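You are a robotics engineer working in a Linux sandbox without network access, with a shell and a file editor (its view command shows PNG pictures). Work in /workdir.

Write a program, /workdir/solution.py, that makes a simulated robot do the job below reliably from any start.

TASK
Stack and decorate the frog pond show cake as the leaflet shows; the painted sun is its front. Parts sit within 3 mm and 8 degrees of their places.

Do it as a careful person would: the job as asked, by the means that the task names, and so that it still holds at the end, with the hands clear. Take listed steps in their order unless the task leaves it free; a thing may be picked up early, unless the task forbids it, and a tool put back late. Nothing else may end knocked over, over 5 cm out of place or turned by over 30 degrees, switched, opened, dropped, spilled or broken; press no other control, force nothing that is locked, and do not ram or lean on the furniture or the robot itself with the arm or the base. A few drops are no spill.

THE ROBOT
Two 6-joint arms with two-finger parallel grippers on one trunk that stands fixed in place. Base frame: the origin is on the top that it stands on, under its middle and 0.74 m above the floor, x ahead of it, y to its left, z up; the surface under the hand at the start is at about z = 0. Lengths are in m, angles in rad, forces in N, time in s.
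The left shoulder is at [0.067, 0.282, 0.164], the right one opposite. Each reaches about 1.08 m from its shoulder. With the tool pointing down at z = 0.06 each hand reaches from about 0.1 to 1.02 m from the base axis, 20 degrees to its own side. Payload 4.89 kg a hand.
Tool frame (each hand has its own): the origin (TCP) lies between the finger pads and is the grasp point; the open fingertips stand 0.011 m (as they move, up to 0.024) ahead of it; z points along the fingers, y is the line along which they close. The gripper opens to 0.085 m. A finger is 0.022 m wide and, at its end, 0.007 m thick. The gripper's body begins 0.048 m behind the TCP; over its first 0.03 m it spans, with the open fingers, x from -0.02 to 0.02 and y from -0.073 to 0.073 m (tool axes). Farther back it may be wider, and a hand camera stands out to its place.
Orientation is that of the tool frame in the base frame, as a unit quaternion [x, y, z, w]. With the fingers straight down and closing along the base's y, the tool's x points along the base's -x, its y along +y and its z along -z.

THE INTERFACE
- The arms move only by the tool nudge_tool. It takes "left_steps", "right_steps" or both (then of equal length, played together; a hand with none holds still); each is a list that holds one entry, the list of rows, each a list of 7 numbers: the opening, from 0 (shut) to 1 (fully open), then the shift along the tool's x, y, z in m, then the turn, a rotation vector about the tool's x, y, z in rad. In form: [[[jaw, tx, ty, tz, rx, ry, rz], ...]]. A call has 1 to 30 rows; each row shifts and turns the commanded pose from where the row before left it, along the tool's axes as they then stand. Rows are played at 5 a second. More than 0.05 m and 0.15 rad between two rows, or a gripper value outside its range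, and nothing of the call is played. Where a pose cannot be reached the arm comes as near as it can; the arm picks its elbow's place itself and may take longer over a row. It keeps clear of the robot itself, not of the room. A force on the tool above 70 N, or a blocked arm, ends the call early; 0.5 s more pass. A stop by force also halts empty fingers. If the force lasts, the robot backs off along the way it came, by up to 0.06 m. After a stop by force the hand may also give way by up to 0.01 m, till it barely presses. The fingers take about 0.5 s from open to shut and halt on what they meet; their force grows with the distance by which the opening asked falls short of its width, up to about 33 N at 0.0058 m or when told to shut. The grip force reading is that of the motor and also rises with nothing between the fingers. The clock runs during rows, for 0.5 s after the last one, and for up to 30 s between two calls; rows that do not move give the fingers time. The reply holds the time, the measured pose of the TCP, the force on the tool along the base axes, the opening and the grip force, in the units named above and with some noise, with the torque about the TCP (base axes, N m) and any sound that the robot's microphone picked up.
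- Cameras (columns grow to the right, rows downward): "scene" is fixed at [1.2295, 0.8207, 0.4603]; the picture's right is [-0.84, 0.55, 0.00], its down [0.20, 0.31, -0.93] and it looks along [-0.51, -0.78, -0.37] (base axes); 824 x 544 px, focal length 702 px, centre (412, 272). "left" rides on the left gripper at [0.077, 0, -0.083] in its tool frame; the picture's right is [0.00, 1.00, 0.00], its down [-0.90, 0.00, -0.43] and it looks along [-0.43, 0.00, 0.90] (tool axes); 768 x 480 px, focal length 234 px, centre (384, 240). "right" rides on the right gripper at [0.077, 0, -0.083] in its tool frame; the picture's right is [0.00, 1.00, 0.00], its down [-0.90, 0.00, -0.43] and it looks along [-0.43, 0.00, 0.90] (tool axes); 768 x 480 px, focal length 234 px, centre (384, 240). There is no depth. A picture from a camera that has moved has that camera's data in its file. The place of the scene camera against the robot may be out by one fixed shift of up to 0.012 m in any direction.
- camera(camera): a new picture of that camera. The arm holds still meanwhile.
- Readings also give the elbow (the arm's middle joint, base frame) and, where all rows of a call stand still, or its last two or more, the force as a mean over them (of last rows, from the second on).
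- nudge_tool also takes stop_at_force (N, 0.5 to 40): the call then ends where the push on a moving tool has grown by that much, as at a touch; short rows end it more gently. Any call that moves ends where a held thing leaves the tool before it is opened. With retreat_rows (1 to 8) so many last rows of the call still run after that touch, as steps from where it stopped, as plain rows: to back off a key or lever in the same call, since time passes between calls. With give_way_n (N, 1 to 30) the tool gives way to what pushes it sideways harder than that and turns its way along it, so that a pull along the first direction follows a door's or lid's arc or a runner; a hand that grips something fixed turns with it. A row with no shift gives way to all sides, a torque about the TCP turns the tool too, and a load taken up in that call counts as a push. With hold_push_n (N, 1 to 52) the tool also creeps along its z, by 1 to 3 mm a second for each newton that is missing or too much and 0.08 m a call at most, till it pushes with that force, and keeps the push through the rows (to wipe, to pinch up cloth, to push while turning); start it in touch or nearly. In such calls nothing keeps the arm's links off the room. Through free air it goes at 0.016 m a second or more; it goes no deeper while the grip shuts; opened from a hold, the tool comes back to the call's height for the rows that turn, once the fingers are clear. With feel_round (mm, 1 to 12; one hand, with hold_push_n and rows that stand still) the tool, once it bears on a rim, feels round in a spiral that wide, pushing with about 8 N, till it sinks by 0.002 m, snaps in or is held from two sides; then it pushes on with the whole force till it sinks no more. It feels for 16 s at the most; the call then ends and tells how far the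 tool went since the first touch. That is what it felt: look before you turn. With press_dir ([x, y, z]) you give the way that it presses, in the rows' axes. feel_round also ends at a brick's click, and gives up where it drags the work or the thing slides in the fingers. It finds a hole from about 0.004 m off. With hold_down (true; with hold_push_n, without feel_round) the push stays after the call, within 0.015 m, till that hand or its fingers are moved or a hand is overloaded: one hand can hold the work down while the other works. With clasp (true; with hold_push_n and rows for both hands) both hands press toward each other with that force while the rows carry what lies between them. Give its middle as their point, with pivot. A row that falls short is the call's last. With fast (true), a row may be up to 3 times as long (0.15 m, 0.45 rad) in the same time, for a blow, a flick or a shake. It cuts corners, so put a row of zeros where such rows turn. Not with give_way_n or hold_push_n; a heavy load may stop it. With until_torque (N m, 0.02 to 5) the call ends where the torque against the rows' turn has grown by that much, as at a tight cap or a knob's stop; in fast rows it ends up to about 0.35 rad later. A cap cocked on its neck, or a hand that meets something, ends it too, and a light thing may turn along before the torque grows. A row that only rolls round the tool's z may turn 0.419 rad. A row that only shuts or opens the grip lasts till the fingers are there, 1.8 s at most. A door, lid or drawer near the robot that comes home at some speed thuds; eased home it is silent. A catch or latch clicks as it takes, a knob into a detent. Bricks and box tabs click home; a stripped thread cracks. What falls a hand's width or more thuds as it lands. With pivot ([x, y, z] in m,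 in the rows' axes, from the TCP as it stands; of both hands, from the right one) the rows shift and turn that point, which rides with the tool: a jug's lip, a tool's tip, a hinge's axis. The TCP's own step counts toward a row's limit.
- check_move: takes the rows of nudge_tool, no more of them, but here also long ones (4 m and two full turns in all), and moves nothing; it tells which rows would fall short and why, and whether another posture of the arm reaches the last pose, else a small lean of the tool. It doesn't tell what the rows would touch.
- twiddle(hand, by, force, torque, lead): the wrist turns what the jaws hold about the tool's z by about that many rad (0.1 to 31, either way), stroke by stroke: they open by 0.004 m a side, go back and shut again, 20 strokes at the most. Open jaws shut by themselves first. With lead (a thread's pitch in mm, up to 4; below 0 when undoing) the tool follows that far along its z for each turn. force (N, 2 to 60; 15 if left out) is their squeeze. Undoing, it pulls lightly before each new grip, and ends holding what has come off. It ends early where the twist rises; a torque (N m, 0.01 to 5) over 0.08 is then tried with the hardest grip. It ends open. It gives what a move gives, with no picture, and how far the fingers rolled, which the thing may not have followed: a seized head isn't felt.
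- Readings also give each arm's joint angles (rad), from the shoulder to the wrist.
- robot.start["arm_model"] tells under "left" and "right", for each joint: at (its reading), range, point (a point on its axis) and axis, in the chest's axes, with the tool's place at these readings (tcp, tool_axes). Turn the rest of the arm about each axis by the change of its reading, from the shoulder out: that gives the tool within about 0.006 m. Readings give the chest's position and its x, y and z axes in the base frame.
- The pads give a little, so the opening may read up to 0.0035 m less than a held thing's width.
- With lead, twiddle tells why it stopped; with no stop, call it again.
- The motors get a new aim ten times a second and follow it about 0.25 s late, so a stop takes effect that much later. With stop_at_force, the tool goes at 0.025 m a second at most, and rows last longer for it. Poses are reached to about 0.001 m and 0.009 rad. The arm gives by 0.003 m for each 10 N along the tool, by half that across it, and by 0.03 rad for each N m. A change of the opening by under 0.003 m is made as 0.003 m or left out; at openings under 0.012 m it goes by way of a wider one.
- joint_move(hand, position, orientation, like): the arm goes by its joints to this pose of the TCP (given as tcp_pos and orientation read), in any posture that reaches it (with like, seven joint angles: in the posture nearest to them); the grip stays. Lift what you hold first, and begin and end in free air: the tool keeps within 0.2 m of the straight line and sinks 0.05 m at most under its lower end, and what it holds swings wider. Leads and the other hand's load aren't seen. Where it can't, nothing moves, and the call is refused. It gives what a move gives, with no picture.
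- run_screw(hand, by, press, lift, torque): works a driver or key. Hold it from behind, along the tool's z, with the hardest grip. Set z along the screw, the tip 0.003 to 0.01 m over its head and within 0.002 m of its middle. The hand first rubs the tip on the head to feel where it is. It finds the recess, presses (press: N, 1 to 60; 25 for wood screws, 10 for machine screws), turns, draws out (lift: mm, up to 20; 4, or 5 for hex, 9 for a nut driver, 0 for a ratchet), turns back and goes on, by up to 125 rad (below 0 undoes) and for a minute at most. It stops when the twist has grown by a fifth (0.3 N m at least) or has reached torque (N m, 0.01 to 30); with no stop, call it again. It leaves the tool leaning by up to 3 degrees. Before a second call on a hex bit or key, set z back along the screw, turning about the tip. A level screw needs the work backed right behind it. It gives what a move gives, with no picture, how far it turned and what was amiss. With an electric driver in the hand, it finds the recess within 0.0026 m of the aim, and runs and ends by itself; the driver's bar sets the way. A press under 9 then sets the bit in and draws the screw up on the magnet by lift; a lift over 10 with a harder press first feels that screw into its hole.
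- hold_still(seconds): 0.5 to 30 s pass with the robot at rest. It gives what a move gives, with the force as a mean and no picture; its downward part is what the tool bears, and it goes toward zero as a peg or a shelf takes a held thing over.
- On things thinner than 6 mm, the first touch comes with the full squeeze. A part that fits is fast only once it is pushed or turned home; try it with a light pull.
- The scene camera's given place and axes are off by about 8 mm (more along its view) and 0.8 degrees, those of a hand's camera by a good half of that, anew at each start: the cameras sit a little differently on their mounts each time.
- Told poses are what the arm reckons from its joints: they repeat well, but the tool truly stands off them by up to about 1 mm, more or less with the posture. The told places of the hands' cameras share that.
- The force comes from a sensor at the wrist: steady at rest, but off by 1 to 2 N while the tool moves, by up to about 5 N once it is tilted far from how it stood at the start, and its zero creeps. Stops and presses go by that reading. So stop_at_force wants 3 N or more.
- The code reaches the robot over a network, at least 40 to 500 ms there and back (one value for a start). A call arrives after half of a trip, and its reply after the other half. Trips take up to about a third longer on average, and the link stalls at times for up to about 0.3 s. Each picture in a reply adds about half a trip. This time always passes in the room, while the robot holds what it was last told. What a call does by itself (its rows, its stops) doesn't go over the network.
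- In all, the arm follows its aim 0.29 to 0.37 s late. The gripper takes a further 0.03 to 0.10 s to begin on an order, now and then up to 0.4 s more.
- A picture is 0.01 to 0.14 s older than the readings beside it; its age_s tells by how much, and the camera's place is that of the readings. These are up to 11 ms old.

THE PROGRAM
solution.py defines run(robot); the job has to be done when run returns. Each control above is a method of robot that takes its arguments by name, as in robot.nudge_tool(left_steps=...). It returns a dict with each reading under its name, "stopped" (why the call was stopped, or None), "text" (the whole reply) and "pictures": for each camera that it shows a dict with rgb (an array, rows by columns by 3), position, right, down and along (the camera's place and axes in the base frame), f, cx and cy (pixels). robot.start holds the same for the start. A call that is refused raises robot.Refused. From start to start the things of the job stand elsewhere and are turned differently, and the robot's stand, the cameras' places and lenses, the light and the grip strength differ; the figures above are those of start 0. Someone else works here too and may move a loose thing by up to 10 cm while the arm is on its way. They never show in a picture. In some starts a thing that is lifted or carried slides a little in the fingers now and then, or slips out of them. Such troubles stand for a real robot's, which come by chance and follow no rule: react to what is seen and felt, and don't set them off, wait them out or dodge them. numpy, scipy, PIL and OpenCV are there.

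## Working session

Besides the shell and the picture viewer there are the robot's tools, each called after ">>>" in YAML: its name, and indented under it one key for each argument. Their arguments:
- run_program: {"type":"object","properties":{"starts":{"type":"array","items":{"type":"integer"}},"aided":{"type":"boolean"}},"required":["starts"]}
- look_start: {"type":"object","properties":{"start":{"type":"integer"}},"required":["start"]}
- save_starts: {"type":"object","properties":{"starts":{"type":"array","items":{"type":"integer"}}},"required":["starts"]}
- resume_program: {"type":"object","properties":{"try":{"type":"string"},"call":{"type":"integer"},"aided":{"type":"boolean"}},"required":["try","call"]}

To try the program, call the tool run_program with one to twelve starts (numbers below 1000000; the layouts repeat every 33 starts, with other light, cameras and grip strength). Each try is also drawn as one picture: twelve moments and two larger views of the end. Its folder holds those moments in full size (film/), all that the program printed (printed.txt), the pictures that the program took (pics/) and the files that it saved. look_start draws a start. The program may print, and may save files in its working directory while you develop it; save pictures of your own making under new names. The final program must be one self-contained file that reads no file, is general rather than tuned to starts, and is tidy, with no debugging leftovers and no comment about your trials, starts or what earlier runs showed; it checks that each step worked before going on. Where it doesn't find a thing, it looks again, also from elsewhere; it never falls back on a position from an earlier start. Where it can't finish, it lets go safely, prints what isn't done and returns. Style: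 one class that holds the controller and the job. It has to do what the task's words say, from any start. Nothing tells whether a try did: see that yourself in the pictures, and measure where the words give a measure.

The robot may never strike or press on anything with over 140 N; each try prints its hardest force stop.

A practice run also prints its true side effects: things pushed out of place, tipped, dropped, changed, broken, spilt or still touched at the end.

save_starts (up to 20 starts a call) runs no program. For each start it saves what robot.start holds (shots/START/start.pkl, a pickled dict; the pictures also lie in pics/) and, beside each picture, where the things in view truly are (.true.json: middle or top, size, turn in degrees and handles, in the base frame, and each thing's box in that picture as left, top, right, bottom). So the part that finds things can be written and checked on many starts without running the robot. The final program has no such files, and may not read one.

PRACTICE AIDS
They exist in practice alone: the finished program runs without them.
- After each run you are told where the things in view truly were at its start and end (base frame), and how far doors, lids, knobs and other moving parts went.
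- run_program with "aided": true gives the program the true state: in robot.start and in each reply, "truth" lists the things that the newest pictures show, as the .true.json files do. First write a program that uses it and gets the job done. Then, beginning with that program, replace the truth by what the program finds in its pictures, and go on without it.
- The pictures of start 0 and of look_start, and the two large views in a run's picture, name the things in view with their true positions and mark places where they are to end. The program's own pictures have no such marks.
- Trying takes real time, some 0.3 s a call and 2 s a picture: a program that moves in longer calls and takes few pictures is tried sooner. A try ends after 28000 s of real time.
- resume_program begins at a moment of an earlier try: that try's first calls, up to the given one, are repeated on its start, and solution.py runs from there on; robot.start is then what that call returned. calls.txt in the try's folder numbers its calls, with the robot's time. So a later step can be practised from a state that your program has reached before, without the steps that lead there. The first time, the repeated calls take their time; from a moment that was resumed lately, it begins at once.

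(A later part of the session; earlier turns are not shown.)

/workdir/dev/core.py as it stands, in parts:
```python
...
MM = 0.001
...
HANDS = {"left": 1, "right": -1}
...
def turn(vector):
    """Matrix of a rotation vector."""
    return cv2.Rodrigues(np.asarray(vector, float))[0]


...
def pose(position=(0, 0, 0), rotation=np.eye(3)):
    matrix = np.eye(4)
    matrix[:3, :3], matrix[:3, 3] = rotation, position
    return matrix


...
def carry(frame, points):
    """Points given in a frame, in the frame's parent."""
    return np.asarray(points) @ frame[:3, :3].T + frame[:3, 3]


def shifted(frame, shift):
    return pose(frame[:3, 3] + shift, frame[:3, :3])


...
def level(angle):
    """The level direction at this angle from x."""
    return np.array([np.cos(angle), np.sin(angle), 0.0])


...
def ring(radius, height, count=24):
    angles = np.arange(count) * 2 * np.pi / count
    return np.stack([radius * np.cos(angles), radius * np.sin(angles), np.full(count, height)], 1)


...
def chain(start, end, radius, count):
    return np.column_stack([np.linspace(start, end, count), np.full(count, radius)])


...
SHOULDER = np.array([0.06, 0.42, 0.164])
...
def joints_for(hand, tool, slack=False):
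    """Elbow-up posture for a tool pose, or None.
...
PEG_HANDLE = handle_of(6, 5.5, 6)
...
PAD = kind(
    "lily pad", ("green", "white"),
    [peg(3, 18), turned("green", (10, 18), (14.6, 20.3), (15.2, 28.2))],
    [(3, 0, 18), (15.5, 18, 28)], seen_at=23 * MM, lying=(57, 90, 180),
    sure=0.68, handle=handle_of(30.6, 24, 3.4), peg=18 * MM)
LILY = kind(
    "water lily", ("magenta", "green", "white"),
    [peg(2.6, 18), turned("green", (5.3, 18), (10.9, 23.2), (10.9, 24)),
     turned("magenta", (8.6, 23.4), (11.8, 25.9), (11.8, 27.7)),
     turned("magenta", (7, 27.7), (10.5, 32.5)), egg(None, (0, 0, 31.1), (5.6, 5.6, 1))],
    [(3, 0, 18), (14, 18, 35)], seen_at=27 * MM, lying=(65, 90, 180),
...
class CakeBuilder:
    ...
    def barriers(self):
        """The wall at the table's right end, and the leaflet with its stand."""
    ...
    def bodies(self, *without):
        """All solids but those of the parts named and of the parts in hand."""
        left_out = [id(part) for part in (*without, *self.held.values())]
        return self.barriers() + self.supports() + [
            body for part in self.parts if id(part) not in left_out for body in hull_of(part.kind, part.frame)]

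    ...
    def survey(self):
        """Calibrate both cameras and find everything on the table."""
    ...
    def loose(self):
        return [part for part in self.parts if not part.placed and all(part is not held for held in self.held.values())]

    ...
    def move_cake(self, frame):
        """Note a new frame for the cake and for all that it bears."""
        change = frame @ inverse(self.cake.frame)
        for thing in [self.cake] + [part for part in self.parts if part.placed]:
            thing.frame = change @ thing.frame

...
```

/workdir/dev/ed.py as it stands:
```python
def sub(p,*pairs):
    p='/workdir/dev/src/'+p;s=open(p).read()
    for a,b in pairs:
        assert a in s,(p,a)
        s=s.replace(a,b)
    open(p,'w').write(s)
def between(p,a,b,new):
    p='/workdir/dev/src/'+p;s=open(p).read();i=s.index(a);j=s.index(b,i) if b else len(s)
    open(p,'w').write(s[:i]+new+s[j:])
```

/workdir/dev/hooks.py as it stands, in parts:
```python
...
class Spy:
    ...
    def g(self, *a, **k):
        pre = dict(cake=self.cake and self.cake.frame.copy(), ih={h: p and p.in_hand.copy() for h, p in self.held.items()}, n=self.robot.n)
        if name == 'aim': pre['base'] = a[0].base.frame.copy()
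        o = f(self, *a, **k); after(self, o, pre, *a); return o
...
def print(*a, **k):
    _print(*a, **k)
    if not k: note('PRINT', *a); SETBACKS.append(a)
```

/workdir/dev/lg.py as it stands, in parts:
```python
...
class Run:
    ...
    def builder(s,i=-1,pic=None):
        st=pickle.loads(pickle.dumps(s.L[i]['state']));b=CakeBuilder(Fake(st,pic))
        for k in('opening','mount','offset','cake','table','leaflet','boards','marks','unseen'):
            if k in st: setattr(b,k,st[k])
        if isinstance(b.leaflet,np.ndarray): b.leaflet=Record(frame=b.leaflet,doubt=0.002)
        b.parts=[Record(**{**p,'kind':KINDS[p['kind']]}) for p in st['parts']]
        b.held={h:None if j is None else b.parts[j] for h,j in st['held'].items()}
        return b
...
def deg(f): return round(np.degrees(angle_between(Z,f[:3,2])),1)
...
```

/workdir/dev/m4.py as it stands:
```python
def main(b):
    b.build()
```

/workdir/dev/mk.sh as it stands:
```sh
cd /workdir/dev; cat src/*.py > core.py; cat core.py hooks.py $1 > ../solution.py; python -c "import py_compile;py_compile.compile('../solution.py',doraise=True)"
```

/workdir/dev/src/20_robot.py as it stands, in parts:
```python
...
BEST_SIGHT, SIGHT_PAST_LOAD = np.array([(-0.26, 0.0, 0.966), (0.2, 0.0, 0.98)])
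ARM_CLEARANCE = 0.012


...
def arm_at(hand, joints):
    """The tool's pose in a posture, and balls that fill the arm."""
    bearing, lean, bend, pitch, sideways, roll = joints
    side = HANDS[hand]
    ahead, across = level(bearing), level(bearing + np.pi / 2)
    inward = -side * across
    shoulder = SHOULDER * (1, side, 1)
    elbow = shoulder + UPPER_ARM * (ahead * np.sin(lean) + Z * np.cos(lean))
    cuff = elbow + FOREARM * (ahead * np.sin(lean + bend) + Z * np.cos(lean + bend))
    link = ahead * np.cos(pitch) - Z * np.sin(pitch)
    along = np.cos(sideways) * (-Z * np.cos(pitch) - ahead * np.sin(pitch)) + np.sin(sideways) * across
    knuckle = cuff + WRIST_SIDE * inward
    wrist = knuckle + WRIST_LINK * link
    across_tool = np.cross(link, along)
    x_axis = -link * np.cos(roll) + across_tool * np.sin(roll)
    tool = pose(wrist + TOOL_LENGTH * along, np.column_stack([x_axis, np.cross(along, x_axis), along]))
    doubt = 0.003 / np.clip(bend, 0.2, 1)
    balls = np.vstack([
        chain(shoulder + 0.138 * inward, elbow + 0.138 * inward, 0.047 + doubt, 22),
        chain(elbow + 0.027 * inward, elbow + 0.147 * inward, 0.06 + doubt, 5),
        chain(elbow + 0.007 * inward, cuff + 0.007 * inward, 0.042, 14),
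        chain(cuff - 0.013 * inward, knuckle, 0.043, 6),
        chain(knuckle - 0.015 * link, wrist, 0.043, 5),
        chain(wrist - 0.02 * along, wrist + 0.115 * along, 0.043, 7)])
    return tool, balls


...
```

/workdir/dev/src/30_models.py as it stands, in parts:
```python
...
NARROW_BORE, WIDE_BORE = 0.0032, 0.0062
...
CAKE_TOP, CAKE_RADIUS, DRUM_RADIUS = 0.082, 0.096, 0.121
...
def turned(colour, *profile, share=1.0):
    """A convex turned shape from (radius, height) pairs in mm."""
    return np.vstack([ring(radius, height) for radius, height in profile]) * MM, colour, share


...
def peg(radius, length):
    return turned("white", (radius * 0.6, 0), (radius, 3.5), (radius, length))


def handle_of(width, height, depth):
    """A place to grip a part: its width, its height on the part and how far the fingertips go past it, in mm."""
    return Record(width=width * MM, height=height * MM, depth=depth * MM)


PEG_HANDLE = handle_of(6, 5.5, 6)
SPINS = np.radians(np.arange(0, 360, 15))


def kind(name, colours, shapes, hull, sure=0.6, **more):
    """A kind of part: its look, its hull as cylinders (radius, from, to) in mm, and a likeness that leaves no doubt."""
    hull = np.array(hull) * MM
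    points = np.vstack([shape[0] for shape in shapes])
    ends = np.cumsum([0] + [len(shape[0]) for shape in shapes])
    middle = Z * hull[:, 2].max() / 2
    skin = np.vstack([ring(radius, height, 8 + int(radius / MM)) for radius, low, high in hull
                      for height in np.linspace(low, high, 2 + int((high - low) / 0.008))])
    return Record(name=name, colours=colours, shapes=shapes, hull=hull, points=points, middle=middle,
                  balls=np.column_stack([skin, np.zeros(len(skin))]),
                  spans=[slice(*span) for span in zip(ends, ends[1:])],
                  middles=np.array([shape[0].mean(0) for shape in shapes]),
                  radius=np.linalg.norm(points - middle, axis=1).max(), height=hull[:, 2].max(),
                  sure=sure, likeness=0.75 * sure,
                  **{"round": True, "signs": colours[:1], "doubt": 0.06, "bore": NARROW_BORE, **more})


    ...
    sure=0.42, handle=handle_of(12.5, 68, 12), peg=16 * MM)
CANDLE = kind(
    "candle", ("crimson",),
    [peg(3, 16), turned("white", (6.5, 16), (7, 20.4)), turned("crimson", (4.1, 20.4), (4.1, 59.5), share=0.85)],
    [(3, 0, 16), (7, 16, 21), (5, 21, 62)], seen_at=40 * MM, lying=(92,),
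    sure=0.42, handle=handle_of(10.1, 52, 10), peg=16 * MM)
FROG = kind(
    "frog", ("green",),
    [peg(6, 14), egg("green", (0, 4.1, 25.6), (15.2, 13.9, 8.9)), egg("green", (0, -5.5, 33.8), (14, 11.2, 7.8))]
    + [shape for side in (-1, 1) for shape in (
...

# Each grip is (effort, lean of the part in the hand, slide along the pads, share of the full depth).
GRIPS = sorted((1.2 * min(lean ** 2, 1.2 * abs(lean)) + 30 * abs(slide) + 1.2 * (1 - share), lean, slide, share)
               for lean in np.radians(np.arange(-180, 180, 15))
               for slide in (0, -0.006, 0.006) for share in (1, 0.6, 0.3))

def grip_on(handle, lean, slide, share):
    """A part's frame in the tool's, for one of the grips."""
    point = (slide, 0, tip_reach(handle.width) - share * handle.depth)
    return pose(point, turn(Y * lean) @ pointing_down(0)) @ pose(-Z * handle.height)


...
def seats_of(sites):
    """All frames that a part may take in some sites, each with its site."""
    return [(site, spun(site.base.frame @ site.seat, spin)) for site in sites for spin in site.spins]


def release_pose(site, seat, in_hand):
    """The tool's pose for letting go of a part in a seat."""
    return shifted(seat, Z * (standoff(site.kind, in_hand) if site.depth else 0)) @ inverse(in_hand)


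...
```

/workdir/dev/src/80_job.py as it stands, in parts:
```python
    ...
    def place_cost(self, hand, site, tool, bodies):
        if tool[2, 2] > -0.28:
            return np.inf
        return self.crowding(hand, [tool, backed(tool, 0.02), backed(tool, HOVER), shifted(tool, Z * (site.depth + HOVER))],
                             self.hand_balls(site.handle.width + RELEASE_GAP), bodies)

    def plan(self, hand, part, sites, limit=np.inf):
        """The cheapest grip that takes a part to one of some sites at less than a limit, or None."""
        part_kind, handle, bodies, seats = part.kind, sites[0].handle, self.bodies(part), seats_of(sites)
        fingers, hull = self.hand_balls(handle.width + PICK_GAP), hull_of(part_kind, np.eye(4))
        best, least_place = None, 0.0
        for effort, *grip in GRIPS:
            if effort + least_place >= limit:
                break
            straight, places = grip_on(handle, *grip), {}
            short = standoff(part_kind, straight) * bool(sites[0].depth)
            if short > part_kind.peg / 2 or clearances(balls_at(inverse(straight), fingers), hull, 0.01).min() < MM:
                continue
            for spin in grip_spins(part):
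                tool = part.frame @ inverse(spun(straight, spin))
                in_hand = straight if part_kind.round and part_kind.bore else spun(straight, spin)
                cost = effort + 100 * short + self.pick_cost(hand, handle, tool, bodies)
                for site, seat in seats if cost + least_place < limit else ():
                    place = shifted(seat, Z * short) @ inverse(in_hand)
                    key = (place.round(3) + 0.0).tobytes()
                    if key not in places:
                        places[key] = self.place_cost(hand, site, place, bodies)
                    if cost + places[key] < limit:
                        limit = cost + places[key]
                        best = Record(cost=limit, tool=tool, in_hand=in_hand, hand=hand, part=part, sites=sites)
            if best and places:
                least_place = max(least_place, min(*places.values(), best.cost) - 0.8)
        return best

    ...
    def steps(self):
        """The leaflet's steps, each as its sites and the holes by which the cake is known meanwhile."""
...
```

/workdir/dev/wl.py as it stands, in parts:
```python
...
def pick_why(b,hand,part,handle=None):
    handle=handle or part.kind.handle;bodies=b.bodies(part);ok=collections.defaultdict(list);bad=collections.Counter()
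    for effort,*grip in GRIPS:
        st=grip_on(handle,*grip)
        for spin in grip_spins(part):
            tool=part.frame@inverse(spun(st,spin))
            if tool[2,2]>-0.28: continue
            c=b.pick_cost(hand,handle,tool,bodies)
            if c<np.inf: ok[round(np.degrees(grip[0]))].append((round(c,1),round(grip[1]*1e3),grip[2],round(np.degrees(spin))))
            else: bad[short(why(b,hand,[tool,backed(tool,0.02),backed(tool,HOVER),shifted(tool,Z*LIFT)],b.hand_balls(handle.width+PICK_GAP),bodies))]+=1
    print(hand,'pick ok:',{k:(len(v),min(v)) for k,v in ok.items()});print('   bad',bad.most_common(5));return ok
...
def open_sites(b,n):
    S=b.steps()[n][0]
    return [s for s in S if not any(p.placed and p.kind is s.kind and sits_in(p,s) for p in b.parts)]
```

```bash
cd /workdir/dev; cat > b4.py <<'E'
from lg import *
def sheet_pts(b):
    s=b.barriers()[1];h=s.half.copy();h[1]-=b.leaflet.doubt
    e=[(0,y,h[2]) for y in np.linspace(-h[1],h[1],120)]+[(0,sy*h[1],z) for sy in(-1,1) for z in np.linspace(-h[2],h[2],80)]
    return carry(s.frame,e)
def coords(hand,j,P):
    bearing,lean,bend=j[:3];side=HANDS[hand];ahead,across=level(bearing),level(bearing+np.pi/2);inw=-side*across
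    sh=SHOULDER*(1,side,1);u=ahead*np.sin(lean)+Z*np.cos(lean);v=-ahead*np.cos(lean)+Z*np.sin(lean)
    Q=P-sh;return Q@u,Q@inw,Q@v
for name in sorted(glob.glob('/workdir/runs/0[01][0-9]_start*')):
    if not os.path.exists(name+'/log.pkl'): continue
    try: r=Run(os.path.basename(name));b=r.builder();P=sheet_pts(b)
    except Exception as e: continue
    best=[]
    for i,e in enumerate(r.L):
        rd=e['state']['reading']
        for h in HANDS:
            t=pose(rd[h+'_tcp_pos'],Rotation.from_quat(rd[h+'_orientation']).as_matrix());j=joints_for(h,t,True)
            if j is None: continue
            a,w,v=coords(h,j,P)
            rad=np.hypot(a-np.clip(a,0,.425),v)-0.058;ax=np.abs(w-.14)-0.075
            d=np.where((rad>0)|(ax>0),np.hypot(np.maximum(rad,0),np.maximum(ax,0)),np.maximum(rad,ax));k=d.argmin()
            best.append((round(d[k]*1e3),i,h,round(a[k]*1e3),round(w[k]*1e3),round(v[k]*1e3)))
    best.sort();print(os.path.basename(name),best[:3])
E
python b4.py
```

```text
006_start0 [(19, 18, 'left', 302, 232, -66), (56, 15, 'right', 270, 214, -114), (57, 13, 'right', 341, 50, -113)]
006_start1 [(-5, 15, 'right', 156, 210, -42), (-4, 7, 'left', 140, 211, -54), (3, 18, 'left', 143, 218, -2)]
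006_start3 [(12, 7, 'left', 373, 216, -70), (101, 4, 'left', 392, 55, -159), (111, 3, 'left', 392, 51, -168)]
007_start0 [(18, 18, 'left', 303, 232, -63), (55, 13, 'right', 342, 50, -111), (56, 15, 'right', 270, 214, -114)]
008_start0 [(55, 11, 'right', 342, 51, -112), (57, 13, 'right', 270, 215, -115), (77, 6, 'left', 293, 220, -135)]
009_start0 [(-8, 36, 'left', 326, 205, -50), (12, 43, 'right', 335, 125, -70), (16, 48, 'left', 304, 231, -58)]
010_start10 [(25, 6, 'left', 352, 206, -83), (31, 13, 'right', 364, 223, -88), (46, 7, 'left', 381, 130, -104)]
010_start13 [(57, 6, 'left', 333, 63, -115), (68, 7, 'left', 356, 54, -125), (118, 11, 'right', 491, 177, -163)]
010_start14 [(48, 6, 'left', 334, 208, -106), (68, 7, 'left', 364, 133, -126), (104, 8, 'left', 366, 73, -162)]
010_start16 [(64, 6, 'left', 302, 219, -121), (79, 7, 'left', 327, 58, -137), (88, 11, 'right', 427, 212, -146)]
010_start18 [(28, 14, 'right', 398, 194, -86), (38, 7, 'left', 403, 77, -96), (92, 16, 'left', 344, 224, -150)]
010_start2 [(20, 7, 'left', 390, 66, -78), (42, 14, 'right', 392, 219, -100), (42, 15, 'right', 392, 219, -100)]
010_start27 [(106, 10, 'right', 353, 82, -164), (110, 13, 'right', 297, 204, -168), (110, 14, 'right', 335, 133, -168)]
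010_start3 [(16, 14, 'right', 380, 211, -74), (16, 15, 'right', 380, 211, -74), (20, 7, 'left', 404, 67, -78)]
010_start8 [(81, 4, 'left', 364, 45, -137), (87, 7, 'left', 352, 89, -145), (93, 6, 'left', 324, 159, -151)]
010_start9 [(20, 7, 'left', 388, 160, -78), (27, 14, 'right', 383, 117, -85), (86, 3, 'left', 391, 94, -144)]
011_start34 [(-5, 6, 'left', 141, 210, -50), (-4, 13, 'right', 155, 211, -41), (4, 7, 'left', 179, 177, -62)]
011_start35 [(31, 7, 'left', 388, 64, -89), (33, 44, 'left', 351, 219, -91), (40, 49, 'left', 334, 220, -98)]
011_start36 [(15, 88, 'left', 361, 216, -73), (19, 87, 'left', 358, 218, -76), (21, 14, 'right', 377, 204, -79)]
011_start37 [(12, 14, 'right', 368, 161, -70), (25, 26, 'right', 351, 190, -83), (25, 46, 'left', 402, 121, -83)]
011_start38 [(6, 44, 'left', 284, 221, -61), (17, 6, 'left', 340, 217, -75), (26, 54, 'left', 355, 66, -84)]
011_start39 [(6, 158, 'left', 349, 65, -64), (8, 7, 'left', 348, 66, -66), (9, 65, 'left', 284, 215, -67)]
011_start40 [(-7, 15, 'left', 112, 206, -51), (-1, 33, 'left', 107, 213, -57), (0, 16, 'left', 115, 212, -58)]
011_start41 [(29, 58, 'left', 388, 60, -87), (35, 48, 'left', 349, 149, -93), (41, 45, 'left', 384, 55, -98)]
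011_start42 [(5, 57, 'left', 360, 220, -55), (21, 18, 'right', 350, 213, -79), (22, 108, 'right', 374, 150, -80)]
011_start43 [(2, 34, 'left', 360, 192, -60), (20, 6, 'left', 353, 198, -78), (21, 80, 'right', 375, 221, -79)]
011_start44 [(13, 7, 'left', 335, 100, -71), (25, 15, 'right', 364, 191, -83), (74, 3, 'left', 327, 53, -131)]
011_start45 [(-13, 18, 'left', 272, 202, -44), (10, 44, 'left', 246, 225, -59), (14, 77, 'right', 366, 182, -72)]
```

```bash
cd /workdir/dev; cp -r src src_011; python - <<'E'
from ed import *
sub('20_robot.py',("""        chain(elbow + 0.027 * inward, elbow + 0.147 * inward, 0.06 + doubt, 5),
""","""        chain(elbow + 0.027 * inward, elbow + 0.157 * inward, 0.06 + doubt, 5),
        np.column_stack([elbow + 0.193 * inward + ELBOW_RIM @ (ahead, Z), np.full(len(ELBOW_RIM), 0.027 + doubt)]),
"""),("ARM_CLEARANCE = 0.012\n","ELBOW_RIM = ring(0.038, 0, 12)[:, :2]\nARM_CLEARANCE = 0.012\n"))
between('30_models.py','CANDLE = kind(','FROG = kind(','''CANDLE = kind(
    "candle", ("crimson",),
    [peg(3, 13), turned("white", (6.5, 13), (7, 17.4)), turned("crimson", (4.2, 18.5), (4.2, 52.3), share=0.62),
     turned("crimson", (4.2, 52.3), (4.2, 58.6))],
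    [(3, 0, 13), (7, 13, 18), (5, 18, 59), (1, 59, 62)], seen_at=37 * MM, lying=(92,),
    sure=0.45, handle=handle_of(10.1, 51, 12), peg=13 * MM,
    grips=grips_of(np.union1d(LEANS, range(-35, 36, 5)), (0, -4, 4, -8, 8), (1, 0.6, 0.3, 0)))
''')
between('30_models.py','# Each grip is','def grip_on','\n')
sub('30_models.py',("""def kind(name,""",'''def grips_of(leans=LEANS, slides=(0, -6, 6), shares=(1, 0.6, 0.3)):
    """Grips as (effort, lean of the part in the hand, slide along the pads, share of the full depth)."""
    return sorted((1.2 * min(lean ** 2, 1.2 * abs(lean)) + 0.03 * abs(slide) + 1.2 * (1 - share), lean, slide * MM, share)
                  for lean in np.radians(leans) for slide in slides for share in shares)


def kind(name,'''),("SPINS = np.radians(np.arange(0, 360, 15))\n","SPINS = np.radians(np.arange(0, 360, 15))\nLEANS = np.arange(-180, 180, 15)\n"),
('"doubt": 0.06, "bore": NARROW_BORE, **more}','"doubt": 0.06, "bore": NARROW_BORE,\n                     "grips": grips_of(), **more}'))
sub('80_job.py',("for effort, *grip in GRIPS:","for effort, *grip in part_kind.grips:"))
E
sed -i 's/in GRIPS/in part.kind.grips/' wl.py; sh mk.sh m4.py; cat > b5.py <<'E'
from wl import *
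r=Run('011_start45');b=r.builder()
b.parts=[p for p in b.parts if p.kind is not CANDLE];b.boards=[]
L=b.leaflet.frame.copy();c0=b.cake.frame.copy()
for x in (0.79,0.84,0.88):
  for yaw in (0,20,45,70,90,135,180):
    b.move_cake(pose((x,0.06,CAKE_TOP),turn(Z*np.radians(yaw))));b.leaflet.frame=shifted(L,X*(x-c0[0,3]));bodies=b.bodies()
    S=b.steps()[-1][0];S.sort(key=lambda s:-np.linalg.norm((s.base.frame@s.seat)[:2,3]-(0.06,-0.42)));out=[]
    t=time.time()
    for s in S[:2]:
        best=(np.inf,)
        for eff,*g in CANDLE.grips:
            if eff>best[0] or eff>3: break
            st=grip_on(CANDLE.handle,*g)
            for site,seat in seats_of([s]):
                c=eff+b.place_cost('right',s,release_pose(s,seat,st),bodies)
                if c<best[0]: best=(round(c,1),round(np.degrees(g[0])),g[1]*1e3,g[2])
        out.append(best)
    print(x,yaw,out,round(time.time()-t))
E
python b5.py
```

```text
0.79 0 [(np.float64(2.4), 20, 8.0, 0.6), (inf,)] 6
0.79 20 [(np.float64(2.4), 20, 8.0, 0.6), (np.float64(2.6), 30, -8.0, 0)] 6
0.79 45 [(np.float64(2.4), 20, 8.0, 0.6), (np.float64(2.6), 45, -8.0, 0.3)] 7
0.79 70 [(np.float64(2.5), 20, 8.0, 0.6), (inf,)] 6
0.79 90 [(np.float64(3.0), 20, 8.0, 0), (inf,)] 6
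0.79 135 [(np.float64(2.9), 20, 8.0, 0), (np.float64(2.6), 45, -8.0, 0.3)] 7
0.79 180 [(inf,), (inf,)] 6
0.84 0 [(inf,), (inf,)] 4
0.84 20 [(inf,), (np.float64(2.8), 35, -8.0, 0)] 4
0.84 45 [(inf,), (np.float64(3.1), -45, 8.0, 0)] 4
0.84 70 [(inf,), (inf,)] 4
0.84 90 [(inf,), (inf,)] 4
0.84 135 [(inf,), (np.float64(3.1), 45, -8.0, 0)] 5
0.84 180 [(inf,), (inf,)] 5
0.88 0 [(inf,), (inf,)] 3
0.88 20 [(inf,), (inf,)] 4
0.88 45 [(inf,), (inf,)] 5
0.88 70 [(inf,), (inf,)] 4
0.88 90 [(inf,), (inf,)] 1
0.88 135 [(inf,), (inf,)] 1
0.88 180 [(inf,), (inf,)] 1
```

```bash
cd /workdir/dev; cat > b6.py <<'E'
from wl import *
for s,n,k,H in ((34,1,PAD,PAD.handle),(34,1,PAD,PEG_HANDLE),(40,1,PAD,PAD.handle),(37,2,LILY,PEG_HANDLE),(44,1,PAD,PEG_HANDLE)):
    r=Run(f'011_start{s}');b=r.builder();S=open_sites(b,n)
    print('==',s,'leaflet',b.leaflet.frame[:2,3],b.leaflet.doubt,'cake',b.cake.frame[:2,3])
    for p in b.loose():
        if p.kind is k and (s!=44 or deg(p.frame)>100):
            p.kind=Record(**vars(k)); p.kind.grips=grips_of()
            print(p.frame[:3,3],deg(p.frame),p.frame[:3,2],p.score)
            for h in HANDS: ok=pick_why(b,h,p,H)
E
python b6.py 2>&1 | sed 's/np.float64//g' | cut -c1-420
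```

```text
== 34 leaflet [0.3363 0.0043] 0.0010807468734532755 cake [0.6503 0.0495]
[0.7663 0.3496 0.0016] 53.8 [0.5584 0.5824 0.5908] 0.7806439995765686
left pick ok: {}
   bad [('hand0 body13@[0.64 0.3  0.01]', 145), ('ik0', 18), ('hand0 body4@[ 0.52  0.05 -0.05]', 17)]
right pick ok: {}
   bad [('ik0', 162), ('hand0 body4@[ 0.52  0.05 -0.05]', 11), ('hand0 body13@[0.64 0.3  0.01]', 7)]
== 34 leaflet [0.3363 0.0043] 0.0010807468734532755 cake [0.6503 0.0495]
[0.7663 0.3496 0.0016] 53.8 [0.5584 0.5824 0.5908] 0.7806439995765686
left pick ok: {}
   bad [('hand0 body4@[ 0.52  0.05 -0.05]', 156), ('ik0', 18), ('hand0 body13@[0.64 0.3  0.01]', 6)]
right pick ok: {}
   bad [('ik0', 155), ('hand0 body4@[ 0.52  0.05 -0.05]', 25)]
== 40 leaflet [0.3531 0.1378] 0.001335314842932922 cake [0.5845 0.0555]
[0.7463 0.3685 0.0006] 4.4 [ 0.0736 -0.0207  0.9971] 0.7093066859245301
left pick ok: {}
   bad [('arm0 body1@[0.28 0.13 0.13]', 1092), ('ik0', 424), ('hand0 body13@[0.6  0.32 0.01]', 416), ('hand0 body4@[ 0.49  0.06 -0.05]', 158), ('hand0 body74@[0.74 0.22 0.02]', 10)]
right pick ok: {}
   bad [('ik0', 1980), ('hand0 body4@[ 0.49  0.06 -0.05]', 52), ('hand0 body13@[0.6  0.32 0.01]', 47), ('arm0 body1@[0.28 0.13 0.13]', 21), ('hand0 body74@[0.74 0.22 0.02]', 5)]
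== 37 leaflet [0.5583 0.0004] 0.0012189178435375037 cake [0.7847 0.0544]
[0.9159 0.0254 0.0357] 177.2 [-0.0408  0.0255 -0.9988] 0.7094603776931763
left pick ok: {}
   bad [('ik0', 1473), ('hand0 body6@[0.78 0.05 0.04]', 432), ('hand0 body4@[ 0.69  0.06 -0.05]', 123), ('hand0 body5@[0.78 0.05 0.01]', 57), ('hand0 body59@[0.81 0.03 0.1 ]', 9)]
right pick ok: {}
   bad [('ik0', 1617), ('hand0 body6@[0.78 0.05 0.04]', 323), ('hand0 body4@[ 0.69  0.06 -0.05]', 99), ('hand0 body5@[0.78 0.05 0.01]', 42), ('arm0 body1@[0.48 0.01 0.13]', 16)]
== 44 leaflet [0.5221 0.0534] 0.0011178527010849149 cake [0.7785 0.0564]
[ 0.6282 -0.0304  0.0285] 179.6 [-0.0031  0.0058 -1.    ] 0.7630513
left pick ok: {-135: (10, ((1.8), 6, 0.6, 345)), 135: (10, ((1.7), -6, 0.6, 165)), -150: (59, ((0.3), 6, 0.3, 195)), 150: (76, ((0.4), -6, 0.3, 180)), -165: (178, ((0.1), -6, 0.3, 195)), 165: (198, ((0.1), -6, 0.3, 270)), -180: (198, ((0.1), -6, 0.3, 180))}
   bad [('ik0', 383), ('hand0 body6@[0.78 0.06 0.04]', 275), ('arm0 body1@[0.45 0.05 0.13]', 252), ('hand0 body1@[0.45 0.05 0.13]', 175), ('hand0 body4@[ 0.66  0.06 -0.05]', 81)]
right pick ok: {120: (33, ((0.7), -6, 0.3, 165)), -135: (33, ((0.6), -6, 0.3, 345)), 135: (54, ((0.3), -6, 0.3, 210)), -150: (71, ((0.2), -6, 0.3, 0)), 150: (81, ((0.2), -6, 0.3, 195)), -165: (198, ((0.1), -6, 0.3, 0)), 165: (198, ((0.0), -6, 0.3, 270)), -180: (198, ((0.0), -6, 0.3, 240))}
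   bad [('ik0', 313), ('hand0 body6@[0.78 0.06 0.04]', 254), ('arm0 body1@[0.45 0.05 0.13]', 209), ('hand0 body1@[0.45 0.05 0.13]', 148), ('hand0 body4@[ 0.66  0.06 -0.05]', 94)]
```

```bash
cd /workdir/dev; cat mkworlds.py; cat > m6.py <<'E'
def main(b):
    b.survey()
E
sh mk.sh m6.py
```

```text
from t3 import *
for n in sys.argv[1:]:
    r,b,V,s=resurvey(n,False)
    for p in b.parts:
        d=deg(p.frame)
        if d<25 and not (p.kind is PILLAR and d>5): 
            c=carry(p.frame,Z*p.kind.seen_at);p.frame=pose(c-Z*p.kind.seen_at,turn(Z*heading(p.frame)))
    st=dict(parts=[{**vars(p),'kind':p.kind.name} for p in b.parts],**{k:getattr(b,k) for k in('cake','table','leaflet','boards')},reading=b.reading)
    if isinstance(st['leaflet'],np.ndarray): st['leaflet']=Record(frame=st['leaflet'],doubt=0.002)
    pickle.dump(st,open(f'w{s}.pkl','wb'));print(s,[k.name for k in b.missing()])
```

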